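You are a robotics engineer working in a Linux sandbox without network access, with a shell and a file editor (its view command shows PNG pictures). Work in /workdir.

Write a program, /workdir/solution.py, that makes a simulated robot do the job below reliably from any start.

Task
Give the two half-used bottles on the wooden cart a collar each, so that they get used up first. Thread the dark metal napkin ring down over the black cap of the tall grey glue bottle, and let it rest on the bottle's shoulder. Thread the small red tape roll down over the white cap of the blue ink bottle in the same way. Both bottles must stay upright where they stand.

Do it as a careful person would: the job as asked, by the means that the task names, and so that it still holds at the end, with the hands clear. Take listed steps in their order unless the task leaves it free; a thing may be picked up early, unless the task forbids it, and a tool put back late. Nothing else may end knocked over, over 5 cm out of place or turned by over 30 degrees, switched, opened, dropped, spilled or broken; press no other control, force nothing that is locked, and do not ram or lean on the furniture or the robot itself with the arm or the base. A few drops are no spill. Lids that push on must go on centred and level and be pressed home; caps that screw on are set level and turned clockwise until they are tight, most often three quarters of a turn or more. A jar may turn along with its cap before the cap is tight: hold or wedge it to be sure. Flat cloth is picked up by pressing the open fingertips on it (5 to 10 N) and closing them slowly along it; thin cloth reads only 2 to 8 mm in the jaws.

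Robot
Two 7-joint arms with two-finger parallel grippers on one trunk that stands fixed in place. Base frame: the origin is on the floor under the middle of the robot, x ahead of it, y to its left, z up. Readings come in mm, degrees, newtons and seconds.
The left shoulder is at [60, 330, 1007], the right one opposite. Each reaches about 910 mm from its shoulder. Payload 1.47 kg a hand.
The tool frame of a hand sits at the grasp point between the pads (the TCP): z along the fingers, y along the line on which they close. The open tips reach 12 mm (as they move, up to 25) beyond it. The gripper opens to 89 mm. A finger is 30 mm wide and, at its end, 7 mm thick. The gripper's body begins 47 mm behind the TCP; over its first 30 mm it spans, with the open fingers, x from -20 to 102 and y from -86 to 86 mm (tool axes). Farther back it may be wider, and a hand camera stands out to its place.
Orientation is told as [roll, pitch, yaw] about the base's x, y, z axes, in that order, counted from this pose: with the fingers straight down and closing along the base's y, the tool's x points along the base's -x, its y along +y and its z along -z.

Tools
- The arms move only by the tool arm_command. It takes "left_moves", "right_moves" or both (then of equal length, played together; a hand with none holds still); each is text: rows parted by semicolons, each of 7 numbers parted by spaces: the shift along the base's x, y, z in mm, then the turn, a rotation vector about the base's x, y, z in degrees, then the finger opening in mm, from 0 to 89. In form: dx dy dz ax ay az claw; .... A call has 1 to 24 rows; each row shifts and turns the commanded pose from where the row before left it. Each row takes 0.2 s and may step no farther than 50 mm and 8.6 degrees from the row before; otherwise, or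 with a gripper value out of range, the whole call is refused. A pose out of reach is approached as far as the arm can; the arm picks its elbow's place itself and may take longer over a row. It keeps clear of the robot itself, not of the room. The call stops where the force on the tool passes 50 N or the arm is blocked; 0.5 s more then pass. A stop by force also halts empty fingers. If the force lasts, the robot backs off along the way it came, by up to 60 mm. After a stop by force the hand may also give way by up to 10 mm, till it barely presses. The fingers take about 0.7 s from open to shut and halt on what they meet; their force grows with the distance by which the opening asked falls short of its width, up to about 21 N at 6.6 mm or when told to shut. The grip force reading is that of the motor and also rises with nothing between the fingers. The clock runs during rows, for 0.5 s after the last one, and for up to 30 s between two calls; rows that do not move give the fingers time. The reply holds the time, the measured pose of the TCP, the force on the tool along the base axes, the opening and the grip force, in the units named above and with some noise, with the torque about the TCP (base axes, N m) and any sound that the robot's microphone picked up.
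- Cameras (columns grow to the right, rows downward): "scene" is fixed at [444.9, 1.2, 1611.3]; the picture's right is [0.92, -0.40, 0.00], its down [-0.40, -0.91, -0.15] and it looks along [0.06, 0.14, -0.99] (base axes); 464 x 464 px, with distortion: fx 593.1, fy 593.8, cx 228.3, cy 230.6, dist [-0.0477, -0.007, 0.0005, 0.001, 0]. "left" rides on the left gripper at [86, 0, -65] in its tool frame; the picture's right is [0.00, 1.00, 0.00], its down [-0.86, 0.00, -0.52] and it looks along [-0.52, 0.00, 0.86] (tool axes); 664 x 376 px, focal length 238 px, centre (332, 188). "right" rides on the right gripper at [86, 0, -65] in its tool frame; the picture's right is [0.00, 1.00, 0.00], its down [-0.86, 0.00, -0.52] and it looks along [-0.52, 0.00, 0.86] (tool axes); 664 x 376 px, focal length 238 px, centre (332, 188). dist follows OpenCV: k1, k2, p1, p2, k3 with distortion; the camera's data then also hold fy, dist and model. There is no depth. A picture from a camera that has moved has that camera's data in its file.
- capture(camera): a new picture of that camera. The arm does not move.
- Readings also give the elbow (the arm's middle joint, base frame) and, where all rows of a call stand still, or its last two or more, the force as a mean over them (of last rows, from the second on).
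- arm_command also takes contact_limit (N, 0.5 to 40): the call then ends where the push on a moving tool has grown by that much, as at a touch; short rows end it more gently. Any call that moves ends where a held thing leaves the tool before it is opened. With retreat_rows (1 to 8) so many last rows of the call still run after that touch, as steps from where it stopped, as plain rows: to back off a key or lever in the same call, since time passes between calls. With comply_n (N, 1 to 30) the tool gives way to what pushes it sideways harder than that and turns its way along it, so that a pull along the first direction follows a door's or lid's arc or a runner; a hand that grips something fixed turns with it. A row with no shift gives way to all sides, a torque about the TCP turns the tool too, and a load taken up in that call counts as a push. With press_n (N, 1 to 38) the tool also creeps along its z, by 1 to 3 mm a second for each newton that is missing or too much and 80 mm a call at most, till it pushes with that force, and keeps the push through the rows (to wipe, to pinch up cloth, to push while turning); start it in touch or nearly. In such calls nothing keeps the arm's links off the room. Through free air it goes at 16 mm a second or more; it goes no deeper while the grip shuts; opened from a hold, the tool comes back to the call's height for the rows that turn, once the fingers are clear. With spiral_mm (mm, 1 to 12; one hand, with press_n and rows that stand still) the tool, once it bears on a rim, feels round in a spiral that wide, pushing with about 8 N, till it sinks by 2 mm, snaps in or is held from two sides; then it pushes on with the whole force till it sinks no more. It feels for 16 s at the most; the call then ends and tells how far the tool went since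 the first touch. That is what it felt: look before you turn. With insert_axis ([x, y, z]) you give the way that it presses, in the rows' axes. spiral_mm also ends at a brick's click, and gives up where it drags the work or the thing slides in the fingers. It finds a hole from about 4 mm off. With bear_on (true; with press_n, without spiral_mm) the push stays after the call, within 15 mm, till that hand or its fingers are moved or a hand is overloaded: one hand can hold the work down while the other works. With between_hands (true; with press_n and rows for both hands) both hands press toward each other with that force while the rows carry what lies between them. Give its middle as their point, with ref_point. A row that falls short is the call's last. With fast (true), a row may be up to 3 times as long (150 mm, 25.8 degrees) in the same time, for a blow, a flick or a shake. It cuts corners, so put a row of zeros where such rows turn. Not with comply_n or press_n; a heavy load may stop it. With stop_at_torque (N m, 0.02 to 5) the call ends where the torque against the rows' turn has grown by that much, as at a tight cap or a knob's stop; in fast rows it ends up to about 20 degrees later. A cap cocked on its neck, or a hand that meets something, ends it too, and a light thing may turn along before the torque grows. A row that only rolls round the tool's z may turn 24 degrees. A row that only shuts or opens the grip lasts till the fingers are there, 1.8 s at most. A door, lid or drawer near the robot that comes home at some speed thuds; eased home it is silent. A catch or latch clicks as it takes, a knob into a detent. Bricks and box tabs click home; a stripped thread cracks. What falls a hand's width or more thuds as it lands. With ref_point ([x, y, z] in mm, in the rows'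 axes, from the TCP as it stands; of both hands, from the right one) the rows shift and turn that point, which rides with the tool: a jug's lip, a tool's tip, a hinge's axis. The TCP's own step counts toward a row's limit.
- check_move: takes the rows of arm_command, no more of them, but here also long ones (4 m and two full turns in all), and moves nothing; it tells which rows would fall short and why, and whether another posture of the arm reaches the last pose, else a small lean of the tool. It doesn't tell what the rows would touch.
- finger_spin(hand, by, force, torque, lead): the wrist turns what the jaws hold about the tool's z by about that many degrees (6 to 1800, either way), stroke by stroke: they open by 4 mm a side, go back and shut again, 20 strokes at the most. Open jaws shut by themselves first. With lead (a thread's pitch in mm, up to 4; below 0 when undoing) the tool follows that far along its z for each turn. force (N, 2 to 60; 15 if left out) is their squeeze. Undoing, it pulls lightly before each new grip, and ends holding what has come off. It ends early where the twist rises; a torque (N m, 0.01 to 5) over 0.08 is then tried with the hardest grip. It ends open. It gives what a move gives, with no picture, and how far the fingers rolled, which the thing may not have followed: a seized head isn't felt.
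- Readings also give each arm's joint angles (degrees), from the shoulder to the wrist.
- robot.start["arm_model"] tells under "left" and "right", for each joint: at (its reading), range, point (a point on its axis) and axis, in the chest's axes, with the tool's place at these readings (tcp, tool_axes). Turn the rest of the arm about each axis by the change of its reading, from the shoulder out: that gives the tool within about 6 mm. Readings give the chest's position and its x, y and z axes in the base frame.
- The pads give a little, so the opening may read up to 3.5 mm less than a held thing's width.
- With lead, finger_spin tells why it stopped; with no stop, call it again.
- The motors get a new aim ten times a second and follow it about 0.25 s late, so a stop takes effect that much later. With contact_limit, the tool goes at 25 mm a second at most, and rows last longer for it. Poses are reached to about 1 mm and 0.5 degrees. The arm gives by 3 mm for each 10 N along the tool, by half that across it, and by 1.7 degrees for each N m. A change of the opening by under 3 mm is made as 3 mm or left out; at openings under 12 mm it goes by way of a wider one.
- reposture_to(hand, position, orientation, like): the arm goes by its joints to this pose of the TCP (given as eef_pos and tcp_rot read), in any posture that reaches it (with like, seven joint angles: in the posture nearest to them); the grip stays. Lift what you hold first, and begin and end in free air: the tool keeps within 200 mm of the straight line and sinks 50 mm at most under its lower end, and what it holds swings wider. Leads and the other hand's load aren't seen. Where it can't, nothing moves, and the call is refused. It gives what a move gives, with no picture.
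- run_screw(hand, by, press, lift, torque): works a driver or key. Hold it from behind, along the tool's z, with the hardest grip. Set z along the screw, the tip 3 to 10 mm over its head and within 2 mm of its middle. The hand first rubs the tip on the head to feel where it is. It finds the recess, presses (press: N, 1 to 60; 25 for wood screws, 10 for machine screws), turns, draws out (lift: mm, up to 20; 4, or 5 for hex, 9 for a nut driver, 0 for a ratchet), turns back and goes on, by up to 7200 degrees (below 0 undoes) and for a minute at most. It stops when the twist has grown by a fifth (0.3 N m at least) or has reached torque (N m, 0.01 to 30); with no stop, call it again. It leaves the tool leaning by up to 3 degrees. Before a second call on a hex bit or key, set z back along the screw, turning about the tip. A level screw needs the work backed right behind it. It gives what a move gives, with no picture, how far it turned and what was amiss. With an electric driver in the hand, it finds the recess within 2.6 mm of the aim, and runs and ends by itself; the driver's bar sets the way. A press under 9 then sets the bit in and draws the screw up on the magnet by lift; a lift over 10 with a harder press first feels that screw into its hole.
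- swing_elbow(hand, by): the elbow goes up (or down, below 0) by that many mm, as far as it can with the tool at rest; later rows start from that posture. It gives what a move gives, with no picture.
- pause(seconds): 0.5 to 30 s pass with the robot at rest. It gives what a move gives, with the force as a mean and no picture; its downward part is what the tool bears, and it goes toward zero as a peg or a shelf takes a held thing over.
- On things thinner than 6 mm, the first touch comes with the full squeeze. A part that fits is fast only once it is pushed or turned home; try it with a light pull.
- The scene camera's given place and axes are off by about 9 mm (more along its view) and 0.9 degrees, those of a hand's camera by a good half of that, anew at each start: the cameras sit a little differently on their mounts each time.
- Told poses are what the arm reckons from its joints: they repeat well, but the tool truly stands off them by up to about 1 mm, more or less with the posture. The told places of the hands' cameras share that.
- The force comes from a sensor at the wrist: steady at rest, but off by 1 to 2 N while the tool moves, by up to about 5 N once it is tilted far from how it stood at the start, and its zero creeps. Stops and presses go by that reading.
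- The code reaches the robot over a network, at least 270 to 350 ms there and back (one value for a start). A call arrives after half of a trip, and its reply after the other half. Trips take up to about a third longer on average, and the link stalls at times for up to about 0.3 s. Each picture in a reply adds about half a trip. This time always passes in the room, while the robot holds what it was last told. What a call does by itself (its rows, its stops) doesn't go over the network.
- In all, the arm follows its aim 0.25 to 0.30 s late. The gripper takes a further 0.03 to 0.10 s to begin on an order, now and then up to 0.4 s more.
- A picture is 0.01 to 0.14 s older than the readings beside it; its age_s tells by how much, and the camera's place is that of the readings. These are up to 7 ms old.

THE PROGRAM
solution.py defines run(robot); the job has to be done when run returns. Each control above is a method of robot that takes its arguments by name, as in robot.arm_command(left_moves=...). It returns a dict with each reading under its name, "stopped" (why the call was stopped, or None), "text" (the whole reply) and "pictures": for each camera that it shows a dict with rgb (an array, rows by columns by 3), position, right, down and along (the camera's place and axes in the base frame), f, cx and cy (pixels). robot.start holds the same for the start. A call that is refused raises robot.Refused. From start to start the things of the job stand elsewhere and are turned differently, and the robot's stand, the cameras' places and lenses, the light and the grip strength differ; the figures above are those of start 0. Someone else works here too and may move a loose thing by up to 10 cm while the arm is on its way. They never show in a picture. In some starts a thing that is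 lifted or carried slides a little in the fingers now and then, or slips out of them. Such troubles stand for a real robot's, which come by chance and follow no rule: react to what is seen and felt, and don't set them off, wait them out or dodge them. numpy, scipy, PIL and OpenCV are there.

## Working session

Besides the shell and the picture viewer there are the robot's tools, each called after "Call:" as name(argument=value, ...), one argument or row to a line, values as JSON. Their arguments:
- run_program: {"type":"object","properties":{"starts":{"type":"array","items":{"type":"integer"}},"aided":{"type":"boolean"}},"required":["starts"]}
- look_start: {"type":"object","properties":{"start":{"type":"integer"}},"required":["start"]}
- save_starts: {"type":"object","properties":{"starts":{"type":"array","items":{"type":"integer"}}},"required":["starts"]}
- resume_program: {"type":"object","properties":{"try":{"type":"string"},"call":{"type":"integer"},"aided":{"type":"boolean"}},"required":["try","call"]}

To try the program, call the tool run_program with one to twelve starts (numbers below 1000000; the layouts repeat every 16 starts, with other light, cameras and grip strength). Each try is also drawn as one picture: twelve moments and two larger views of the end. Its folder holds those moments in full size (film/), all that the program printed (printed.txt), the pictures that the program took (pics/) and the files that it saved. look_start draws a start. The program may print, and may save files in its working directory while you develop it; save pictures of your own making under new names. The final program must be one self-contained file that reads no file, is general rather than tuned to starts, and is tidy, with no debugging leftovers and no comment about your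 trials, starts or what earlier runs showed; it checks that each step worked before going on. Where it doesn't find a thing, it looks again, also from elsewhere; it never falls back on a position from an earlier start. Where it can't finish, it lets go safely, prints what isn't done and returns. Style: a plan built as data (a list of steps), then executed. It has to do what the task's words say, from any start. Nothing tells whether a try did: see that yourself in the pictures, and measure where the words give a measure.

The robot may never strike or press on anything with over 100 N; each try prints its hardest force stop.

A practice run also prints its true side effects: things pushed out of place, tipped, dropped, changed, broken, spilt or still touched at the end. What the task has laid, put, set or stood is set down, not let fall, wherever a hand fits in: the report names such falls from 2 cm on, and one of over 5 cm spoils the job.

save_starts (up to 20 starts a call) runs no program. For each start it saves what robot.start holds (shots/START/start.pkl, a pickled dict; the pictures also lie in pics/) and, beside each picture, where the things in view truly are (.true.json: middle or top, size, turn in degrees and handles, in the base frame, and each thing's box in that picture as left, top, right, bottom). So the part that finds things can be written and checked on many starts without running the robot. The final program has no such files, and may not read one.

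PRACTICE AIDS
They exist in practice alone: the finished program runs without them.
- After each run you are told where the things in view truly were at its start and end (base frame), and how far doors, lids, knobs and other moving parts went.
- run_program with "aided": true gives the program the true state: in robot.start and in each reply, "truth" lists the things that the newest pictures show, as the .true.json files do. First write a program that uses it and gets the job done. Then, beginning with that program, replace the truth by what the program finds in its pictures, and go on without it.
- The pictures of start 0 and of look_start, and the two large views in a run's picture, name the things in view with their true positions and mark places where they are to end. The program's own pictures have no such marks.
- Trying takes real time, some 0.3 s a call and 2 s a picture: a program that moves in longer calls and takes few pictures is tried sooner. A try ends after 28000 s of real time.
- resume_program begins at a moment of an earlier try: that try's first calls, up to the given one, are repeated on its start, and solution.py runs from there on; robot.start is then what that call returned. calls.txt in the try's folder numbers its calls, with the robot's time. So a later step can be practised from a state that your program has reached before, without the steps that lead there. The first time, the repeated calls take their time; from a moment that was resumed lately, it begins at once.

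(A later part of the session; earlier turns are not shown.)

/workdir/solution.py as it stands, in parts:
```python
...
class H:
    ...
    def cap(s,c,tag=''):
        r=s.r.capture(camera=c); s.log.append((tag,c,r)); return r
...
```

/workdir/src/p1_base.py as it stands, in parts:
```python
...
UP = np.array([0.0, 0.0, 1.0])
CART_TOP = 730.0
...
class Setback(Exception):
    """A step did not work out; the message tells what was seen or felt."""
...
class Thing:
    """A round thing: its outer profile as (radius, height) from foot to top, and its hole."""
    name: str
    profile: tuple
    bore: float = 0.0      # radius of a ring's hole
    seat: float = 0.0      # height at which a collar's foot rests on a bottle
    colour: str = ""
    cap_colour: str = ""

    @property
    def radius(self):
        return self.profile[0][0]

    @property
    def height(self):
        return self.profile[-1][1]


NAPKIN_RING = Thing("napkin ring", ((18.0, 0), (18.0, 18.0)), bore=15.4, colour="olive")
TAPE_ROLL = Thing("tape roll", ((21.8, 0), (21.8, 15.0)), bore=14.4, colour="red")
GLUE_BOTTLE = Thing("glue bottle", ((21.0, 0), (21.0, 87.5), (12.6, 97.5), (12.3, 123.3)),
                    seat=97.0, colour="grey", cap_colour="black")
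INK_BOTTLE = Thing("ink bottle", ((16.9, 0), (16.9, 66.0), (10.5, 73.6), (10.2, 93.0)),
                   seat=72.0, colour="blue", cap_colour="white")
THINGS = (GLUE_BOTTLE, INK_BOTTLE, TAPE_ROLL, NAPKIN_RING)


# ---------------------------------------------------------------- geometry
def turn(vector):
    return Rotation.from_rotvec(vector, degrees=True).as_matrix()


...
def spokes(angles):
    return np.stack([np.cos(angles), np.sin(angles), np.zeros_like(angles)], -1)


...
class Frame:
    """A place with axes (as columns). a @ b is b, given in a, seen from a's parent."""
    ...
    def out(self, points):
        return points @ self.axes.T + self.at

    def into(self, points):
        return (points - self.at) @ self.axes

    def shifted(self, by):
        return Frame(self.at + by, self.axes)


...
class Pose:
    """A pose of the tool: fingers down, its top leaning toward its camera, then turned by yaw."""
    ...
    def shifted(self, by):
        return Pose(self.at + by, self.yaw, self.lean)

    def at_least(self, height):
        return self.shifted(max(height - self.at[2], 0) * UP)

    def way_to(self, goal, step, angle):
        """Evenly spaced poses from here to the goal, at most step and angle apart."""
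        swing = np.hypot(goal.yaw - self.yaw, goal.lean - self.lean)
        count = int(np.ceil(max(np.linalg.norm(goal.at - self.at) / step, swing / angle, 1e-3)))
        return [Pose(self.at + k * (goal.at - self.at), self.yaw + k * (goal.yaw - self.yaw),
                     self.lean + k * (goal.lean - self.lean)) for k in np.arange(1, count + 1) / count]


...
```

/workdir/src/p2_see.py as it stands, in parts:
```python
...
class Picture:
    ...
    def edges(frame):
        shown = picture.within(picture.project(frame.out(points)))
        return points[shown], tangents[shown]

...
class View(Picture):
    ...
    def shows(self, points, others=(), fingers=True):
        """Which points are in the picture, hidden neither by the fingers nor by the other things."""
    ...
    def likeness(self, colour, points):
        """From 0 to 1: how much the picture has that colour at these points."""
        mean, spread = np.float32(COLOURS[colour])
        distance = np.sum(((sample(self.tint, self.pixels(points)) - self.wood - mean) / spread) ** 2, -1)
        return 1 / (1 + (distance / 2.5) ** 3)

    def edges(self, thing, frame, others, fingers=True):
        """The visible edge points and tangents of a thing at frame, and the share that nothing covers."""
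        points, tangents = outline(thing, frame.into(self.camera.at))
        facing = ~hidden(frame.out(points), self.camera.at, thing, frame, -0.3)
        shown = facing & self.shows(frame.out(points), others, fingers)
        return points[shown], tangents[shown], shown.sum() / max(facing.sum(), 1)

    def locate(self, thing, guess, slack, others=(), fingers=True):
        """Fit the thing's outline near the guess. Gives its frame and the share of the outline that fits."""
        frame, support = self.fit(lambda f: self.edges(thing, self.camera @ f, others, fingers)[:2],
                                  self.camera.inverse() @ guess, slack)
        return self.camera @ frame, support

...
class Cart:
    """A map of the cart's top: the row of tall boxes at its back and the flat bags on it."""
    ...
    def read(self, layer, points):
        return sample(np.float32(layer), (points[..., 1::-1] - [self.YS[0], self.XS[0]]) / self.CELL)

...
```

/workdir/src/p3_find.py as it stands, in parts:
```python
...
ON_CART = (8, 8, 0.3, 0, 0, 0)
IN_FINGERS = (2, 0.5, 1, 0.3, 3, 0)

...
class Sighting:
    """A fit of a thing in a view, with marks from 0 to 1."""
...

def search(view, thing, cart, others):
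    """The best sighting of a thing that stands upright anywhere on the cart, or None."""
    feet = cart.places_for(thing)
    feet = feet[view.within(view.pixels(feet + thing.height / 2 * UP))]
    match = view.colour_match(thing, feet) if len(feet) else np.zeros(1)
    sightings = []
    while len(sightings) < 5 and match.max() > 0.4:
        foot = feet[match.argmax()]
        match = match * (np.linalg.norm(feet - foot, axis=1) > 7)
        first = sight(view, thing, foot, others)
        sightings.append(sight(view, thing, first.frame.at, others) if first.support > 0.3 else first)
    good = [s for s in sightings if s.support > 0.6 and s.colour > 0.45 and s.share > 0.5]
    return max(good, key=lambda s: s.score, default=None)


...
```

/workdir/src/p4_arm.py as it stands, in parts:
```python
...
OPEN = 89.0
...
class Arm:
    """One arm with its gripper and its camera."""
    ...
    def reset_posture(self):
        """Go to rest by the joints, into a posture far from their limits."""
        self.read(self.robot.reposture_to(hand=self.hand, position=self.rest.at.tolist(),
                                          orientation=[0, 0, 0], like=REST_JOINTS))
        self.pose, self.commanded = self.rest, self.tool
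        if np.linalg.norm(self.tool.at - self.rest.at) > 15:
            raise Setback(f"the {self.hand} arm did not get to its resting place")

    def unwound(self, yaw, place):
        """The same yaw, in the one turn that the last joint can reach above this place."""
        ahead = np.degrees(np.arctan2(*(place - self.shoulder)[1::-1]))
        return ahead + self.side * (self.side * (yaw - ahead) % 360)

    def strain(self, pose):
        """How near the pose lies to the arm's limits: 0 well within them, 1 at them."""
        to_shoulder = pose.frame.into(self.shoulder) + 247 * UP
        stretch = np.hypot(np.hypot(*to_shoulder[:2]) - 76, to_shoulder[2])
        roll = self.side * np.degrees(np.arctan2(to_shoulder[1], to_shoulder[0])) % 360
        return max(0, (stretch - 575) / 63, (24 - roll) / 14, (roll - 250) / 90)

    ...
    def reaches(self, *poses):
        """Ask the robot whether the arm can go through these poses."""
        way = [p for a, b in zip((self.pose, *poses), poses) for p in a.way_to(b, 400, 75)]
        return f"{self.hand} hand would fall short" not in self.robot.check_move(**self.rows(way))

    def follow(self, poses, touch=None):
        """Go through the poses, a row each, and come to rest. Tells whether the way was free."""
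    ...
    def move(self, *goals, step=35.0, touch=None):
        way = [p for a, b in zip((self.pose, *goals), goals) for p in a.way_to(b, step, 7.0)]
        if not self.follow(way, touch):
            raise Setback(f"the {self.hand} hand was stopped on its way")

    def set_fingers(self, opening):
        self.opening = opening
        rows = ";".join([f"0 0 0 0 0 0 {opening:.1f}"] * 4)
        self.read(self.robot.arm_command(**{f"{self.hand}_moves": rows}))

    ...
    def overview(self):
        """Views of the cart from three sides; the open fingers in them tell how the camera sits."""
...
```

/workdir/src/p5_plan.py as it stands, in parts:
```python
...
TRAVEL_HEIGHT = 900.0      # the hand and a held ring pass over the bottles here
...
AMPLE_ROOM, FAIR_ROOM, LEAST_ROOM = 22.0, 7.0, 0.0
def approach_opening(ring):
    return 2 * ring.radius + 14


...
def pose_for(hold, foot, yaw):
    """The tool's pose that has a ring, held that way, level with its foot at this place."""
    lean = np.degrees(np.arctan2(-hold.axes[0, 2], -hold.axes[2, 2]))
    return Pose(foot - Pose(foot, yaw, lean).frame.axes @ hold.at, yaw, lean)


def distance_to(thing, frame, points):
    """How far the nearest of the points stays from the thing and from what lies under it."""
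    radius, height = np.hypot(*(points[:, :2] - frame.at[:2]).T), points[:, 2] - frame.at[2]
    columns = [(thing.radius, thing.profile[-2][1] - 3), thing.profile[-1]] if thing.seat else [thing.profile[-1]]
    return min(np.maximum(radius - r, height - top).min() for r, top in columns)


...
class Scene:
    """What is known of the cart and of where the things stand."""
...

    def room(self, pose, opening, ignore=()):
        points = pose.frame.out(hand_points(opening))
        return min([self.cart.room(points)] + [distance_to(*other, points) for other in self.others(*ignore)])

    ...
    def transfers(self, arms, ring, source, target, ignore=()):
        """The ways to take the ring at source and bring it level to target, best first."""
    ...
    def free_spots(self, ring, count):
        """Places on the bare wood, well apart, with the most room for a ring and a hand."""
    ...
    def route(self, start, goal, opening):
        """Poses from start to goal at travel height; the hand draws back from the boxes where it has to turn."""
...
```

```bash
cd /workdir && python - <<'EOF'
s=open('src/p3_find.py').read()
s=s.replace('''    @property
    def score(self):
        return self.support * self.colour * self.share ** 0.5
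''','''    @property
    def score(self):
        return self.support * self.colour * self.share ** 0.5

    @property
    def confirms(self):
        return self.share > 0.3 and self.support > 0.6 and self.colour > 0.35

    @property
    def refutes(self):
        return self.share > 0.6 and (self.support < 0.35 or self.colour < 0.25)
''')
s=s.replace('''def search(view''','''def sight_collar(view, ring, seat, others):
    """Fit a ring that rests on a bottle near this seat."""
    frame, support = view.locate(ring, Frame(seat), ON_SHOULDER, others)
    top = frame.out(spokes(np.radians(np.arange(0, 360, 20))) * (ring.radius + ring.bore) / 2 + ring.height * UP)
    shown = view.shows(top, others)
    colour = np.sum(view.likeness(ring.colour, top) * shown) / (shown.sum() + 1)
    return Sighting(frame, support, colour, view.edges(ring, frame, others)[2])


def search(view''')
s=s.replace("IN_FINGERS =","ON_SHOULDER = (2, 2, 2, 2, 2, 0)\nIN_FINGERS =")
open('src/p3_find.py','w').write(s)
s=open('src/p1_base.py').read()
s=s.replace("THINGS = (GLUE_BOTTLE, INK_BOTTLE, TAPE_ROLL, NAPKIN_RING)\n","THINGS = (GLUE_BOTTLE, INK_BOTTLE, TAPE_ROLL, NAPKIN_RING)\nBOTTLE_FOR = {NAPKIN_RING: GLUE_BOTTLE, TAPE_ROLL: INK_BOTTLE}\n")
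open('src/p1_base.py','w').write(s)
s=open('src/p5_plan.py').read()
s=s.replace('''    def room(self, pose''','''    def seat(self, bottle):
        return self.places[bottle].at + bottle.seat * UP

    def is_collar(self, ring):
        return ring in self.places and self.places[ring].at[2] > CART_TOP + 40

    def track(self, view, thing, in_hand):
        """Bring a thing's place up to date from a view. Tells whether the view shows it."""
        others, known = self.others(thing) + in_hand, self.places.get(thing)
        there = known and (sight_collar if self.is_collar(thing) else sight)(view, thing, known.at, others)
        found = there if there and there.confirms else None
        if not found and BOTTLE_FOR.get(thing) in self.places:
            collar = sight_collar(view, thing, self.seat(BOTTLE_FOR[thing]), others)
            found = collar if collar.confirms and collar.share > 0.5 else None
        if not found:
            found = search(view, thing, self.cart, others)
            if found and there and not there.refutes and found.score < 0.5:
                found = None
        if found:
            self.places[thing] = found.frame
        elif there and there.refutes:
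            del self.places[thing]
        return bool(found)

    def room(self, pose''')
open('src/p5_plan.py','w').write(s)
EOF
cat > src/p6_job.py <<'EOF'


# ---------------------------------------------------------------- the steps

TOUCH, LIGHT_TOUCH = 5.0, 2.5      # N
# Where to aim in turn, toward the camera and across, while the ring keeps catching on the cap.
NUDGES = ((0, 0), (1.6, 0), (-1.6, 0), (0, 1.4), (0, -1.4), (3.2, 0), (-3.2, 0))


class Job:
    """The state of the work and the steps that carry it on. A step that fails raises Setback."""

    def __init__(self, robot):
        self.arms = [Arm(robot, "left"), Arm(robot, "right")]
        self.arm = self.arms[0]            # the arm at work; the other one rests
        self.scene = None
        self.ring = self.hold = None       # the ring in the hand, and its frame in the tool frame
        self.option = None                 # how the hand is to stand at the bottle

    # -- moving and looking

    def travel(self, goal):
        self.arm.move(*self.scene.route(self.arm.pose, goal, self.arm.opening), step=22 if self.ring else 40)

    def rest(self):
        if np.linalg.norm(self.arm.pose.at - self.arm.rest.at) > 20:
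            self.travel(self.arm.pose.at_least(1000))
            self.arm.move(self.arm.rest)

    def use(self, arm):
        if arm is not self.arm:
            self.rest()
            self.arm = arm
        if arm.mount is None:
            views = arm.overview()
            self.scene = self.scene or Scene(Cart(views))
            for view in views:
                self.take_in(view)

    def take_in(self, view):
        """Bring the hold and the places up to date. Gives the things that the view shows."""
        in_hand = []
        if self.ring:
            hold, support = measure_hold(view, self.ring, self.hold)
            if support > 0.4:
                self.hold = hold
            in_hand = [(self.ring, view.tool @ self.hold)]
        return [thing for thing in THINGS if thing is not self.ring and self.scene.track(view, thing, in_hand)]

    def look(self):
        if self.ring and not self.grips(self.ring):
            raise Setback(f"the {self.ring.name} is no longer in the fingers")
        return self.take_in(self.arm.view())

    def lookouts(self):
        """Poses from which the arm at work sees the cart from different sides."""
        arm, cart = self.arm, self.scene.cart
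        for y, yaw in ((60, 10), (-90, 0), (0, 80), (170, 20), (-130, 60), (100, 130), (0, 180), (60, 270)):
            at = np.array([np.interp(arm.side * y, cart.YS, cart.back) - 140, arm.side * y, 940])
            pose = Pose(at, arm.unwound(arm.side * yaw, at))
            if arm.strain(pose) < 1 and self.scene.room(pose, arm.opening) > 10:
                yield pose

    def look_around(self, satisfied):
        """Look from one place after another, with the other hand too if need be, till satisfied(things seen)."""
        for arm in sorted(self.arms, key=lambda arm: arm is not self.arm)[:1 if self.ring else 2]:
            self.use(arm)
            for pose in self.lookouts():
                self.travel(pose)
                if satisfied(self.look()):
                    return True
        return False

    def grips(self, ring):
        return -4.5 < self.arm.gap - 2 * ring.radius < 3

    def reachable(self, options):
        """The best of the options that the robot says it can reach."""
        for option in options[:6]:
            if self.arm.reaches(option.pose.at_least(TRAVEL_HEIGHT + 20), option.pose):
                return option
        raise Setback(f"the {self.arm.hand} hand has no pose with enough room there")

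    def renewed(self, option, ring, hold, foot, ignore=()):
        """The option's pose for the places as they are now; it has to be nearly as it was."""
        pose = pose_for(hold, foot, option.pose.yaw)
        room = self.scene.room(pose, approach_opening(ring), (ring, *ignore))
        if np.linalg.norm(pose.at - option.pose.at) > 15 or room < min(option.room - 4, FAIR_ROOM):
            raise Setback("things no longer stand as they did")
        return pose

    def require(self, *things):
        for thing in things:
            if thing not in self.scene.places and thing is not self.ring:
                raise Setback(f"the {thing.name} is not in sight")

    # -- handling a ring

    def pick_up(self, ring, transfer):
        self.use(transfer.arm)
        arm, known = self.arm, list(self.scene.places)
        option = self.reachable(transfer.takes)
        pose = option.pose
        arm.set_fingers(approach_opening(ring))
        self.travel(pose.at_least(TRAVEL_HEIGHT))
        for height in (35, 0, None):
            self.look()
            self.require(*known)
            pose = self.renewed(option, ring, transfer.hold, self.scene.places[ring].at)
            if height is not None:
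                arm.move(pose.shifted(height * UP), step=12 if height else 4, touch=TOUCH)
        foot = self.scene.places[ring].at
        if np.linalg.norm((pose.at - arm.tool.at)[:2]) > 4:
            raise Setback(f"the {ring.name} does not lie between the fingers")
        arm.set_fingers(2 * ring.radius - 8)
        if not self.grips(ring):
            raise Setback(f"the fingers closed to {arm.gap:.0f} mm, which is not the {ring.name}'s width")
        del self.scene.places[ring]
        self.ring, self.hold = ring, Frame(arm.tool.into(foot) * [1, 0, 1], transfer.hold.axes)
        self.look()
        self.travel(arm.pose.at_least(TRAVEL_HEIGHT))

    def foot(self):
        """Where the held ring's foot is."""
        return self.arm.tool.out(self.hold.at)

    def creep(self, pose, *stretches):
        """Go down from pose by (distance, step) stretches. Tells whether something was touched."""
        way = [pose]
        for distance, step in stretches:
            way += way[-1].way_to(way[-1].shifted(-distance * UP), step, 7)
        touched = not self.arm.follow(way, LIGHT_TOUCH)
        if not self.grips(self.ring):
            raise Setback(f"the {self.ring.name} is no longer in the fingers")
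        return touched

    def release(self):
        ring, self.ring = self.ring, None
        self.scene.places[ring] = Frame(self.foot())
        self.arm.set_fingers(approach_opening(ring))
        self.arm.move(self.arm.pose.shifted(45 * UP), step=8, touch=TOUCH)

    def set_down(self, spot=None):
        """Put the held ring on the cart, at the given spot or at a free one."""
        ring = self.ring
        self.look()
        spots = [spot] if spot is not None else self.scene.free_spots(ring, 8)
        options = [option for spot in spots for option in self.scene.options(self.arm, ring, self.hold, spot, ())[:2]]
        option = self.reachable(sorted(options, key=lambda option: -option.merit))
        spot = option.pose.frame.out(self.hold.at)
        self.travel(option.pose.at_least(TRAVEL_HEIGHT))
        for height in (40, 6):
            self.look()
            pose = self.renewed(option, ring, self.hold, spot).shifted(height * UP)
            if any(distance_to(*other, spot[None]) < ring.radius + 5 for other in self.scene.others()):
                raise Setback("the spot for the ring is taken")
            self.arm.move(pose, step=8, touch=TOUCH)
        if not self.creep(pose, (14, 1.5)):
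            raise Setback(f"the {ring.name} did not touch the cart")
        self.release()
        self.look()

    def best_transfer(self, ring, source, arms):
        bottle = BOTTLE_FOR[ring]
        return next(iter(self.scene.transfers(arms, ring, source, self.scene.seat(bottle), (bottle,))), None)

    def over_cap(self, bottle, height, nudge=(0, 0)):
        """The pose that has the held ring centred at this height over the cap."""
        pose = self.renewed(self.option, self.ring, self.hold, self.scene.seat(bottle), (bottle,))
        sideways = turn(pose.yaw * UP) @ [-nudge[0], nudge[1], 0]
        return pose.shifted(sideways + (bottle.height - bottle.seat + height) * UP)

    def look_at(self, bottle):
        known = list(self.scene.places)
        seen = self.look()
        self.require(*known)
        return bottle in seen

    # -- the steps of the plan

    def get_ready(self):
        for arm in self.arms:
            arm.reset_posture()

    def survey(self):
        self.use(self.arm)

    def find_things(self, ring, bottle):
        def all_known(_=None):
            return all(thing in self.scene.places or thing is self.ring for thing in THINGS)

        if not all_known():
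            self.look_around(all_known)
        self.require(ring, bottle)

    def bring_within_reach(self, ring, bottle):
        """Where no hand can both take the ring and thread it with fair room, first move it to a better spot."""
        scene = self.scene
        if self.ring:
            if self.ring is ring and scene.options(self.arm, ring, self.hold, scene.seat(bottle), (bottle,)):
                return
            self.set_down()
            self.require(ring, bottle)
        source = scene.places[ring].at
        direct = self.best_transfer(ring, source, self.arms)
        if direct and direct.room >= FAIR_ROOM:
            return
        relays = [(first, self.best_transfer(ring, spot, self.arms), spot) for spot in scene.free_spots(ring, 8)
                  for first in scene.transfers(self.arms, ring, source, spot)[:1]]
        relays = [(first, second, spot) for first, second, spot in relays
                  if second and (not direct or min(first.room, second.room) > direct.room + 3)]
        if relays:
            first, _, spot = max(relays, key=lambda relay: relay[0].merit + relay[1].merit)
            self.pick_up(ring, first)
            self.set_down(spot)

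    def take_ring(self, ring, bottle):
        if not self.ring:
            self.require(ring, bottle)
            transfer = self.best_transfer(ring, self.scene.places[ring].at, self.arms)
            if not transfer:
                raise Setback(f"no hand can take the {ring.name} and reach the {bottle.name}")
            self.pick_up(ring, transfer)

    def carry_to_bottle(self, ring, bottle):
        self.look()
        self.require(bottle)
        self.option = self.reachable(self.scene.options(self.arm, ring, self.hold, self.scene.seat(bottle), (bottle,)))
        self.travel(self.over_cap(bottle, 42))
        if not self.look_at(bottle):
            del self.scene.places[bottle]
            raise Setback(f"the {bottle.name} is not seen under the ring")

    def thread_ring(self, ring, bottle):
        for nudge in NUDGES:
            for _ in range(3):
                self.arm.move(self.over_cap(bottle, 9, nudge), step=6, touch=TOUCH)
                self.look_at(bottle)
                if np.linalg.norm((self.over_cap(bottle, 9, nudge).at - self.arm.tool.at)[:2]) < 1.5:
                    break
            depth = bottle.height - bottle.seat
            touched = self.creep(self.over_cap(bottle, 4, nudge), (9, 1.5), (depth - 9, 3), (10, 1.5))
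            above_seat = self.foot()[2] - self.scene.seat(bottle)[2]
            if touched and above_seat < 6:
                return
            if not touched:
                self.look()
                raise Setback(f"the {ring.name} met no shoulder")
            self.arm.move(self.arm.pose.shifted((depth + 5 - above_seat) * UP), step=4)
        raise Setback(f"the {ring.name} keeps catching on the cap")

    def let_go(self, ring, bottle):
        self.release()

    def check_collar(self, ring, bottle):
        def both_seen(seen):
            return ring in seen and bottle in seen

        if not both_seen(self.look()):
            self.look_around(both_seen)
        if not self.collared(ring, bottle):
            raise Setback(f"the {ring.name} is not seen on the {bottle.name}")

    def clear_hands(self):
        if self.ring:
            self.set_down()
        self.rest()

    # -- between the steps

    def collared(self, ring, bottle):
        places = self.scene.places
        return ring in places and bottle in places and np.linalg.norm(places[ring].at - self.scene.seat(bottle)) < 8

    def recover(self):
        """After a setback: make sure of what the hand holds, and lift it clear."""
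        arm = self.arm
        if not self.scene:
            return
        if self.ring:
            arm.set_fingers(arm.opening)
            if not self.grips(self.ring):
                self.ring = None
        elif arm.gap > arm.opening + 2:
            arm.set_fingers(min(arm.gap + 14, OPEN))
        arm.follow(arm.pose.way_to(arm.pose.at_least(TRAVEL_HEIGHT), 15, 7))


# ---------------------------------------------------------------- the plan

@dataclass(frozen=True)
class Stage:
    """Steps that reach one aim. After a setback they begin again, up to so many times."""
    aim: str
    steps: tuple
    things: tuple = ()
    attempts: int = 3


COLLAR_STEPS = (Job.find_things, Job.bring_within_reach, Job.take_ring, Job.carry_to_bottle,
                Job.thread_ring, Job.let_go, Job.check_collar)
PLAN = [Stage("bring the arms to rest", (Job.get_ready,)),
        Stage("survey the cart", (Job.survey,)),
        Stage("thread the napkin ring onto the glue bottle", COLLAR_STEPS, (NAPKIN_RING, GLUE_BOTTLE), 10),
        Stage("thread the tape roll onto the ink bottle", COLLAR_STEPS, (TAPE_ROLL, INK_BOTTLE), 10),
        Stage("clear the hands", (Job.clear_hands,))]


def carry_out(stage, job, robot):
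    """Tells whether the stage reached its aim."""
    for _ in range(stage.attempts):
        try:
            for step in stage.steps:
                step(job, *stage.things)
            return True
        except (Setback, robot.Refused) as setback:
            print(f"{stage.aim}: {setback}")
            job.recover()
    return False


def run(robot):
    job = Job(robot)
    for stage in PLAN:
        if not carry_out(stage, job, robot):
            print(f"NOT DONE: {stage.aim}")
EOF
cat > src/dev_tail.py <<'EOF'


# ======== development wrapper (not part of the final program)
import pickle as _pk, time as _tm, traceback as _tb
_LOG = []; _F = open("trace.txt", "w")
np.set_printoptions(suppress=True, precision=2, linewidth=220)
def _p(*a): print(*a, file=_F); _F.flush()
class _Rec:
    def __init__(s, r): s._r = r; s.start = r.start; s.Refused = r.Refused; s.n = 0; _LOG.append(("start", {}, {k: v for k, v in r.start.items() if k != "pictures"}))
    def __getattr__(s, name):
        def f(**k):
            s.n += 1
            r = getattr(s._r, name)(**k); _LOG.append((name, k, r))
            if name in ("arm_command", "reposture_to"):
                h = k.get("hand") or ("left" if "left_moves" in k else "right")
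                _p(" #%d" % s.n, h[0], r["time_s"], r[h + "_eef_pos"], r[h + "_tcp_rot"], "gap", r[h + "_finger_gap"], "F", r[h + "_ft_force"], "M", r[h + "_moment"], r["stopped"] or "", r.get("sound", ""))
            if name == "check_move" and "fall short" in r["text"]: _p(" #%d" % s.n, r["text"][:300])
            return r
        return f
def _wrap(cls, name, after=None):
    old = getattr(cls, name)
    def new(self, *a, **k):
        if after is None: _p(name, *[getattr(x, "name", "") for x in a])
        r = old(self, *a, **k)
        if after: after(self, r, *a)
        return r
    new.__name__ = name; setattr(cls, name, new); return new
def _seen(j, r, v):
    _p("  look", sum(l[0] == "capture" for l in _LOG), *["%s%s%s" % (t.name[:4], "" if t in r else "?", j.scene.places[t].at if t in j.scene.places else "-") for t in THINGS if t is not j.ring],
       *(["hold", j.hold.at, "lean %.1f" % pose_for(j.hold, np.zeros(3), 0).lean, "sup %.2f" % _S[0], "foot", j.foot()] if j.ring else []))
_S = [0]; _mh = measure_hold
def measure_hold(*a):
    r = _mh(*a); _S[0] = r[1]; return r
_wrap(Job, "take_in", _seen)
_wrap(Job, "reachable", lambda j, o, *_: _p("  option", j.arm.hand, "yaw %.0f lean %.0f room %.0f strain %.1f" % (o.pose.yaw, o.pose.lean, o.room, j.arm.strain(o.pose))))
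_wrap(Job, "creep", lambda j, t, *_: _p("  creep touched", t, "foot", j.foot()))
for _n in ("pick_up", "set_down", "recover", "look_around", "release"): _wrap(Job, _n)
_run = run
def run(robot):
    t = _tm.process_time()
    try: _run(_Rec(robot))
    except Exception: _p(_tb.format_exc()); print(_tb.format_exc()[-900:])
    finally:
        _p("cpu %.0f" % (_tm.process_time() - t)); _pk.dump(_LOG, open("log.pkl", "wb"))
EOF
cat > build.sh <<'EOF'
#!/bin/sh
cd /workdir
cat src/p1_base.py src/p2_see.py src/p3_find.py src/p4_arm.py src/p5_plan.py src/p6_job.py > solution.py
[ "$1" = final ] || cat src/dev_tail.py >> solution.py
python -m py_compile solution.py && wc -l solution.py
EOF
chmod +x build.sh && ./build.sh
```

```text
1151 solution.py
```

Call:
run_program(
  starts=[1010],
)

```text
start 1010: the program ran to its end; ended at 233 s after 117 calls; force stops 0; side effects: none; picture: runs/007_start1010/film.png
truly, at the start (base frame, mm): napkin ring middle [704.0, 111.0, 739.0], turned 111.0 degrees; glue bottle middle [670.0, -58.0, 792.0], turned -71.0 degrees; paper tape roll middle [556.0, 98.0, 737.0], turned -9.0 degrees; ink bottle middle [568.0, 12.0, 777.0], turned -27.0 degrees; small keepsake box lid middle [870.0, 150.0, 945.0], turned -90.0 degrees; small keepsake box middle [870.0, 150.0, 907.0], turned -90.0 degrees; keepsake box lid middle [865.0, 150.0, 836.0], turned -90.0 degrees; booklet middle [663.0, 66.0, 653.0], turned -177.0 degrees; magazine middle [661.0, 70.0, 648.0], turned 179.0 degrees; keepsake box middle [865.0, 150.0, 790.0], turned -90.0 degrees
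truly, at the end (base frame, mm): napkin ring middle [669.0, -58.0, 836.0], turned -102.0 degrees; glue bottle middle [670.0, -58.0, 792.0], turned -71.0 degrees; paper tape roll middle [568.0, 12.0, 812.0], turned 30.0 degrees; ink bottle middle [568.0, 12.0, 777.0], turned -27.0 degrees; flat gift bag middle [624.0, -322.0, 754.0], turned -84.0 degrees; flat gift bag middle [620.0, -322.0, 747.0], turned -95.0 degrees; flat gift bag middle [621.0, -317.0, 740.0], turned -92.0 degrees; flat gift bag middle [622.0, -321.0, 733.0], turned -84.0 degrees
truly, parts that move: cart pull out tray slides from 0 (shut) to 260 (open) mm: 0 at the start, 0 to 0 on the way, 0 at the end
thread the napkin ring onto the glue bottle: things no longer stand as they did
thread the napkin ring onto the glue bottle: the left hand was stopped on its way
thread the napkin ring onto the glue bottle: the napkin ring is not in sight
thread the napkin ring onto the glue bottle: the right hand was stopped on its way
```

```bash
cd /workdir && cut -c1-210 runs/007_start1010/trace.txt
```

```text
 #1 l 1.7 [379.7, 330.1, 1050.4] [0.1, 0.0, 0.1] gap 88.8 F [-0.2, -0.3, 0.0] M [0.05, -0.04, -0.01]  
 #2 r 4.0 [380.1, -328.9, 1050.6] [0.0, 0.2, 0.1] gap 88.8 F [0.0, -0.1, 0.4] M [0.03, 0.0, 0.0]  
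 #3 l 5.6 [379.7, 330.2, 1050.0] [0.1, 0.1, 0.0] gap 88.8 F [0.1, -0.2, 0.4] M [0.03, 0.02, 0.0]  
 #4 l 8.4 [559.9, 139.4, 1004.7] [-0.1, -0.1, 0.0] gap 88.8 F [-0.1, -0.2, 0.3] M [0.02, -0.03, 0.0]  
 #6 l 10.8 [580.1, -31.4, 1004.8] [-0.1, -10.0, -14.9] gap 88.8 F [-0.4, -0.5, 0.6] M [0.08, -0.03, 0.01]  
 #8 l 14.9 [590.3, 5.4, 1005.3] [-0.1, 0.0, 74.8] gap 88.8 F [0.2, 0.1, 0.4] M [-0.01, 0.02, 0.0]  
  look 3 glue[670.96 -58.32 729.95] ink [568.44  11.86 729.96] tape[556.36  98.25 730.02] napk[704.15 111.5  729.97]
  look 3 glue[671.78 -58.38 729.95] ink [569.21  11.91 729.97] tape[557.11  98.11 730.04] napk[705.13 110.84 729.97]
  look 3 glue[670.46 -57.04 729.91] ink [567.93  13.14 730.  ] tape[555.96  99.03 729.99] napk[703.92 111.8  729.96]
pick_up napkin ring 
  option left yaw 10 lean 22 room 21 strain 0.0
 #11 l 19.4 [590.2, 5.3, 1004.9] [-0.1, 0.0, 74.8] gap 50.1 F [0.0, 0.1, 0.2] M [-0.01, 0.0, 0.0]  
 #12 l 23.2 [701.8, 110.7, 899.8] [-0.1, -22.0, 10.0] gap 50.1 F [-0.6, -0.4, 0.5] M [0.04, -0.07, 0.02]  
  look 4 glue?[670.46 -57.04 729.91] ink ?[567.93  13.14 730.  ] tape?[555.96  99.03 729.99] napk[705.19 111.23 730.04]
 #14 l 29.3 [702.3, 110.1, 794.0] [-0.1, -22.0, 10.0] gap 50.1 F [-0.8, -0.7, 0.8] M [0.08, -0.07, 0.04]  
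  look 5 glue?[670.46 -57.04 729.91] ink ?[567.93  13.14 730.  ] tape?[555.96  99.03 729.99] napk[627.34 105.87 730.65]
recover
 #16 l 32.7 [702.4, 110.6, 900.0] [-0.1, -22.0, 10.1] gap 50.1 F [-0.3, -0.2, 0.2] M [0.03, -0.03, 0.01]  
pick_up napkin ring 
  option left yaw 0 lean 15 room 21 strain 0.0
 #18 l 35.0 [702.3, 110.6, 900.0] [-0.1, -22.0, 10.0] gap 50.1 F [-0.4, -0.5, 0.6] M [0.06, -0.02, 0.02]  
 #19 l 37.2 [625.1, 105.5, 899.8] [-0.1, -15.1, -0.1] gap 50.1 F [-0.1, -0.5, 0.7] M [0.07, 0.01, 0.02]  
  look 6 glue[672.13 -58.8  730.16] ink [569.47  11.61 729.95] tape[557.39  98.26 730.01] napk[626.58 105.83 730.08]
 #21 l 43.1 [624.6, 105.3, 792.7] [-0.1, -15.1, -0.1] gap 50.1 F [-0.1, -0.1, 0.9] M [0.01, 0.03, 0.0]  
  look 7 glue[671.79 -59.1  730.06] ink [569.57  11.4  730.16] tape[556.93  98.24 730.19] napk[626.4  105.76 730.08]
 #23 l 46.5 [624.1, 105.7, 758.0] [-0.1, -15.1, -0.1] gap 50.1 F [-0.3, -0.1, 0.5] M [0.03, -0.01, 0.0]  
  look 8 glue?[671.79 -59.1  730.06] ink ?[569.57  11.4  730.16] tape[556.87  98.04 730.15] napk[626.23 105.58 730.26]
 #25 l 49.2 [624.6, 105.9, 758.8] [0.0, -14.9, -0.1] gap 35.6 F [-0.4, 0.1, 3.0] M [0.02, 0.03, 0.0]  
  look 9 glue?[671.79 -59.1  730.06] ink ?[569.57  11.4  730.16] tape[557.2   98.24 730.41] hold [ 6.18  0.02 27.15] lean 15.3 sup 0.81 foot [625.61 105.92 730.98]
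 #27 l 52.2 [624.3, 106.1, 889.7] [0.3, -14.7, -0.2] gap 28.0 F [-0.4, -0.4, 0.0] M [0.08, -0.05, 0.01] stopped in row 7 (left hand): the held thing left the tool; the commanded pose is now the measured one 
recover
 #28 l 53.8 [624.3, 106.1, 889.7] [0.3, -14.8, -0.2] gap 28.0 F [0.2, -0.5, 0.4] M [0.08, 0.04, 0.01]  
 #29 l 55.0 [623.9, 106.2, 900.4] [0.0, -15.0, -0.1] gap 28.0 F [-0.5, -0.3, 0.9] M [0.05, -0.03, 0.01]  
look_around 
 #30 l 57.5 [617.3, 59.4, 940.0] [0.0, 0.0, 9.9] gap 28.0 F [-0.3, -0.3, 0.0] M [0.05, -0.04, 0.0]  
  look 10 glue[671.25 -58.43 729.9 ] ink [568.7   12.14 729.97] tape[556.83  98.21 730.05] napk[625.89 106.71 730.01]
pick_up napkin ring 
 #32 l 60.8 [617.5, 59.7, 999.7] [0.0, 0.0, 9.9] gap 28.0 F [0.4, -0.3, 0.3] M [0.05, 0.06, -0.01]  
 #33 l 64.1 [379.4, 329.7, 1049.4] [0.1, 0.1, 0.2] gap 28.0 F [-0.3, -0.6, 0.5] M [0.1, -0.05, 0.0]  
 #34 r 66.4 [379.7, -329.4, 1050.4] [0.0, 0.2, 0.1] gap 88.8 F [-0.1, -0.3, 0.4] M [0.05, -0.02, -0.01]  
 #35 r 69.4 [560.3, -80.8, 1004.4] [-0.1, 0.2, 0.1] gap 88.8 F [-0.2, -0.5, 0.3] M [0.08, -0.03, 0.0]  
 #37 r 71.8 [579.7, 89.2, 1004.6] [0.0, -10.2, 14.7] gap 88.8 F [0.1, -0.9, 0.2] M [0.14, 0.02, 0.01]  
 #39 r 75.9 [590.1, 54.4, 1004.9] [0.0, 0.0, -75.2] gap 88.8 F [0.3, 0.1, 0.6] M [0.0, 0.03, 0.0]  
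  look 13 glue[669.13 -59.27 729.91] ink [567.38  10.72 729.99] tape[555.02  96.25 729.97] napk[623.86 104.37 729.96]
  look 13 glue[670.02 -59.91 729.85] ink [568.17  10.15 729.93] tape[555.83  95.72 730.03] napk[624.65 104.15 729.98]
  look 13 glue[669.12 -58.2  730.  ] ink [567.47  12.   729.99] tape[555.63  97.92 730.03] napk[624.75 106.61 729.99]
  option right yaw 10 lean 15 room 22 strain 0.1
 #42 r 79.1 [590.2, 54.2, 1004.7] [-0.1, 0.0, -75.1] gap 50.1 F [0.1, -0.1, 0.3] M [0.02, 0.02, 0.0]  
 #43 r 83.5 [624.1, 106.8, 899.9] [-0.1, -15.0, 10.1] gap 50.1 F [-0.1, -0.5, 0.1] M [0.07, -0.02, 0.01]  
  look 14 glue[670.82 -59.24 729.78] ink [568.65  10.91 729.93] tape[556.5   96.87 729.98] napk[625.25 105.25 729.98]
 #45 r 89.4 [622.9, 104.3, 792.2] [-0.2, -15.0, 10.1] gap 50.1 F [0.0, -0.6, 0.2] M [0.08, 0.01, 0.02]  
  look 15 glue?[670.82 -59.24 729.78] ink ?[568.65  10.91 729.93] tape[556.76  96.6  729.73] napk[625.43 105.04 729.63]
 #47 r 93.1 [623.0, 104.9, 757.5] [-0.1, -15.0, 10.1] gap 50.1 F [-0.2, -0.4, 0.1] M [0.07, -0.03, 0.01]  
  look 16 glue?[670.82 -59.24 729.78] ink ?[568.65  10.91 729.93] tape[556.99  96.78 729.57] napk?-
recover
 #49 r 96.9 [623.4, 105.3, 900.5] [-0.1, -15.0, 10.1] gap 50.1 F [-0.3, -0.7, 0.2] M [0.1, -0.04, 0.01]  
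look_around 
 #50 r 99.7 [644.5, -59.7, 940.6] [-0.1, 0.0, -9.7] gap 50.1 F [-0.1, -0.3, 0.1] M [0.05, -0.02, -0.01]  
  look 17 glue[669.82 -59.18 729.93] ink [567.85  10.89 729.91] tape[555.76  96.51 729.99] napk[624.64 104.81 729.96]
pick_up napkin ring 
  option right yaw 10 lean 15 room 22 strain 0.1
 #53 r 102.6 [644.6, -59.8, 940.7] [-0.1, 0.0, -9.7] gap 50.1 F [0.0, -0.4, 0.0] M [0.07, 0.0, -0.01]  
 #54 r 105.4 [623.1, 104.7, 900.5] [0.0, -15.0, 10.0] gap 50.1 F [-0.4, -0.5, 0.1] M [0.07, -0.06, 0.01]  
  look 18 glue[670.72 -59.33 729.67] ink [568.49  10.79 729.89] tape[556.36  96.7  729.99] napk[625.05 105.16 729.98]
 #56 r 111.3 [622.8, 104.5, 793.0] [0.0, -15.0, 10.0] gap 50.1 F [-0.2, -0.2, 0.1] M [0.03, -0.03, 0.0]  
  look 19 glue?[670.72 -59.33 729.67] ink ?[568.49  10.79 729.89] tape[556.62  96.62 729.73] napk[625.31 105.11 729.59]
 #58 r 114.9 [623.1, 104.6, 758.4] [0.0, -15.0, 10.0] gap 50.1 F [-0.1, -0.4, 0.3] M [0.05, -0.01, 0.0]  
  look 20 glue?[670.72 -59.33 729.67] ink ?[568.49  10.79 729.89] tape[556.74  96.79 729.62] napk?[625.31 105.11 729.59]
 #60 r 117.7 [623.1, 104.6, 758.3] [0.0, -15.0, 10.0] gap 36.1 F [-0.3, -0.4, 0.3] M [0.06, -0.04, 0.0]  
  look 21 glue?[670.72 -59.33 729.67] ink ?[568.49  10.79 729.89] tape[556.75  96.8  729.6 ] hold [ 5.14 -0.01 28.52] lean 15.8 sup 0.80 foot [625.48 105.01 729.42]
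 #62 r 121.6 [623.1, 105.1, 900.5] [0.0, -15.0, 10.0] gap 36.1 F [0.0, -0.8, -0.1] M [0.11, 0.01, 0.01]  
  look 22 glue[670.87 -59.31 729.72] ink [568.61  10.91 729.9 ] tape[556.43  96.86 729.99] hold [ 4.73  0.03 28.92] lean 15.8 sup 0.92 foot [625.97 105.64 871.35]
  option right yaw 0 lean 16 room 53 strain 0.0
 #65 r 124.3 [644.5, 26.6, 911.9] [0.4, -15.5, 5.2] gap 28.0 F [0.4, -0.9, 0.2] M [0.11, 0.06, 0.02] stopped in row 6 (right hand): the held thing left the tool; the commanded pose is now the measured one 
recover
 #66 r 125.9 [644.5, 26.5, 911.6] [0.3, -15.4, 5.3] gap 28.0 F [-0.2, -0.6, 0.0] M [0.08, -0.03, 0.01]  
 #67 r 127.1 [644.6, 26.6, 911.7] [0.3, -15.4, 4.8] gap 28.0 F [-0.1, -0.5, 0.0] M [0.07, -0.01, 0.01]  
look_around 
 #68 r 129.8 [644.1, -59.7, 939.8] [-0.2, 0.1, -9.8] gap 28.0 F [0.0, -0.5, 0.0] M [0.07, 0.0, -0.01]  
  look 23 glue[669.72 -59.39 729.95] ink [567.73  10.69 729.91] tape[555.59  96.37 729.99] napk[631.82  71.46 729.95]
pick_up napkin ring 
 #70 r 133.0 [644.5, -60.5, 1000.1] [-0.2, 0.1, -9.8] gap 28.0 F [0.1, -0.4, 0.3] M [0.05, 0.0, -0.01]  
 #71 r 136.2 [380.3, -329.7, 1049.0] [-0.2, -0.1, -0.2] gap 28.0 F [0.0, -0.4, 0.1] M [0.05, 0.0, -0.01]  
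  option left yaw 10 lean -12 room 20 strain 0.3
 #73 l 138.3 [379.9, 329.6, 1049.3] [0.2, 0.1, 0.2] gap 50.1 F [0.5, -0.9, -0.2] M [0.15, 0.07, 0.0]  
 #74 l 142.1 [632.9, 72.0, 899.7] [0.2, 11.8, 10.2] gap 50.1 F [0.7, -0.5, -0.1] M [0.08, 0.11, -0.02]  
  look 24 glue[670.84 -58.45 729.91] ink [568.36  12.39 730.  ] tape[556.61  98.53 730.07] napk[633.23  73.73 730.05]
 #76 l 148.0 [634.9, 74.0, 791.1] [0.2, 11.9, 10.2] gap 50.1 F [0.7, -0.5, 0.1] M [0.09, 0.09, -0.01]  
  look 25 glue[670.64 -59.32 729.95] ink [568.55  11.35 729.82] tape[556.69  97.78 730.2 ] napk[633.15  73.17 730.16]
 #78 l 151.3 [634.5, 73.5, 757.3] [-0.1, 12.2, 10.1] gap 50.1 F [0.8, -0.9, -0.6] M [0.14, 0.12, -0.04]  
  look 26 glue?[670.64 -59.32 729.95] ink [568.14  11.87 730.76] tape[556.54  98.13 730.17] napk[632.84  73.46 730.38]
 #80 l 153.9 [634.8, 73.0, 758.3] [-0.1, 12.1, 10.2] gap 36.1 F [1.2, -0.1, 2.0] M [0.12, 0.09, -0.03]  
  look 27 glue?[670.64 -59.32 729.95] ink [568.5   11.69 730.64] tape[556.76  97.89 730.12] hold [-3.02 -0.08 27.42] lean -11.6 sup 0.80 foot [632.08  72.38 730.86]
 #82 l 157.8 [634.7, 72.9, 899.8] [-0.1, 12.2, 10.2] gap 36.1 F [0.9, -0.5, -0.5] M [0.09, 0.14, -0.01]  
  look 28 glue[670.65 -58.5  729.89] ink [568.13  12.09 729.96] tape[556.2   98.16 730.06] hold [-3.48 -0.05 27.89] lean -12.4 sup 0.92 foot [632.27  72.37 871.8 ]
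  option left yaw 140 lean -12 room 29 strain 0.4
 #85 l 164.3 [668.8, -57.7, 922.0] [0.2, 12.5, 139.7] gap 35.6 F [0.5, -0.9, 0.4] M [0.15, 0.09, 0.01]  
  look 29 glue[669.49 -57.29 729.95] ink [567.29  12.67 729.87] tape[556.33  98.27 729.99] hold [-3.69 -0.08 27.69] lean -12.5 sup 0.90 foot [670.61 -59.26 894.17]
 #87 l 167.2 [667.2, -56.5, 890.0] [0.2, 12.5, 140.2] gap 35.6 F [0.2, -0.9, -0.1] M [0.14, 0.05, 0.01]  
  look 30 glue[669.12 -57.86 729.83] ink [566.71  12.41 729.88] tape[555.89  97.65 729.99] hold [-3.68 -0.04 27.7 ] lean -12.2 sup 0.89 foot [669.01 -58.08 862.16]
 #89 l 172.1 [667.6, -56.7, 856.1] [0.2, 12.5, 140.2] gap 35.6 F [0.4, -0.2, 1.0] M [0.07, 0.06, 0.01] stopped in row 18 (left hand): the force on the tool changed by as much as was asked; the commanded pose no
  creep touched True foot [669.41 -58.28 828.26]
release
 #90 l 173.9 [667.6, -56.7, 856.1] [0.2, 12.5, 140.2] gap 49.6 F [0.2, -0.6, 0.8] M [0.11, 0.06, 0.01]  
 #91 l 176.7 [667.7, -56.7, 901.5] [-0.4, 12.1, 139.6] gap 49.6 F [0.0, -0.6, 0.8] M [0.12, 0.03, 0.02]  
  look 31 glue[669.44 -57.57 730.04] ink [566.97  12.49 729.87] tape[556.09  98.03 729.96] napk[669.37 -58.08 828.04]
pick_up tape roll 
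 #93 l 180.1 [667.5, -56.9, 999.7] [-0.1, 11.9, 139.7] gap 49.6 F [0.3, -0.8, -0.2] M [0.12, 0.05, 0.01]  
 #94 l 185.3 [379.8, 330.1, 1049.9] [-0.2, 0.0, -0.2] gap 49.6 F [0.3, -1.1, 0.5] M [0.17, 0.04, 0.0]  
  option right yaw -40 lean 8 room 25 strain 0.0
 #96 r 187.6 [380.7, -329.2, 1049.0] [-0.2, -0.1, -0.2] gap 57.1 F [0.1, -0.1, 0.2] M [0.01, 0.0, -0.01]  
 #97 r 192.0 [555.7, 99.6, 899.6] [-0.4, -8.0, -40.1] gap 57.1 F [0.1, -0.1, 0.1] M [0.01, 0.01, 0.0]  
  look 32 glue[669.   -58.48 729.62] ink [568.1   10.62 729.95] tape[555.83  96.9  729.94] napk[668.75 -58.91 825.74]
 #99 r 197.9 [556.0, 97.9, 791.1] [0.0, -8.0, -40.2] gap 57.1 F [0.3, -0.4, 0.3] M [0.07, 0.05, 0.0]  
  look 33 glue?[669.   -58.48 729.62] ink ?[568.1   10.62 729.95] tape[556.07  96.77 729.55] napk?[668.75 -58.91 825.74]
 #101 r 201.8 [556.0, 98.1, 755.3] [0.0, -8.0, -40.2] gap 57.1 F [0.3, 0.1, 0.2] M [-0.02, 0.04, -0.01]  
  look 34 glue?[669.   -58.48 729.62] ink ?[568.1   10.62 729.95] tape[556.43  97.02 728.97] napk?[668.75 -58.91 825.74]
 #103 r 204.7 [556.0, 98.1, 755.4] [0.0, -8.0, -40.2] gap 42.3 F [0.3, 0.0, 0.2] M [-0.01, 0.03, -0.01]  
  look 35 glue?[669.   -58.48 729.62] ink ?[568.1   10.62 729.95] napk?[668.75 -58.91 825.74] hold [ 1.72 -0.07 27.02] lean 8.0 sup 0.85 foot [557.52  96.72 728.4 ]
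 #105 r 208.8 [555.2, 98.0, 900.4] [0.0, -8.0, -40.2] gap 42.3 F [0.2, -0.1, -0.2] M [0.01, 0.02, 0.0]  
  look 36 glue?[669.   -58.48 729.62] ink [567.98  10.48 729.86] napk[668.54 -58.94 825.97] hold [ 1.21 -0.01 27.46] lean 7.4 sup 0.91 foot [557.2   96.3  873.04]
  option right yaw 0 lean 7 room 61 strain 0.0
 #108 r 213.2 [565.4, 11.3, 892.5] [0.0, -7.5, 0.2] gap 42.3 F [0.1, 0.0, 0.0] M [0.02, 0.01, 0.0]  
  look 37 glue[669.69 -59.14 729.98] ink [568.21  10.98 729.77] napk?[668.54 -58.94 825.97] hold [ 1.35 -0.05 27.35] lean 7.4 sup 0.93 foot [567.63  11.26 865.2 ]
 #110 r 216.2 [566.1, 11.2, 859.9] [0.0, -7.5, 0.2] gap 42.3 F [0.3, 0.1, -0.2] M [-0.02, 0.03, -0.01]  
  look 38 glue?[669.69 -59.14 729.98] ink [568.71  10.71 730.02] napk?[668.54 -58.94 825.97] hold [ 1.24 -0.04 27.4 ] lean 7.3 sup 0.94 foot [568.45  11.17 832.58]
 #112 r 221.3 [567.2, 10.7, 829.7] [0.0, -7.5, 0.2] gap 42.3 F [-0.1, -0.3, 1.0] M [0.03, -0.01, 0.0] stopped in row 17 (right hand): the force on the tool changed by as much as was asked; the commanded pose no
  creep touched True foot [569.55  10.67 802.38]
release
 #113 r 223.1 [567.3, 10.8, 829.7] [0.0, -7.5, 0.2] gap 57.7 F [0.1, -0.3, 0.4] M [0.03, 0.01, 0.0]  
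 #114 r 225.9 [566.5, 10.6, 874.6] [0.0, -7.5, -0.3] gap 57.7 F [0.2, -0.1, -0.1] M [0.02, 0.01, 0.0]  
  look 39 glue[670.04 -59.31 730.01] ink [568.31  10.52 729.92] tape[568.63  10.57 802.9 ] napk?[668.54 -58.94 825.97]
 #116 r 229.0 [566.9, 10.7, 999.6] [-0.1, -7.3, -0.3] gap 57.7 F [0.2, -0.3, 0.1] M [0.04, 0.01, 0.0]  
 #117 r 232.4 [379.4, -330.2, 1050.1] [-0.2, 0.2, -0.2] gap 57.7 F [0.6, -0.3, -0.1] M [0.05, 0.08, -0.01]  
cpu 14
```

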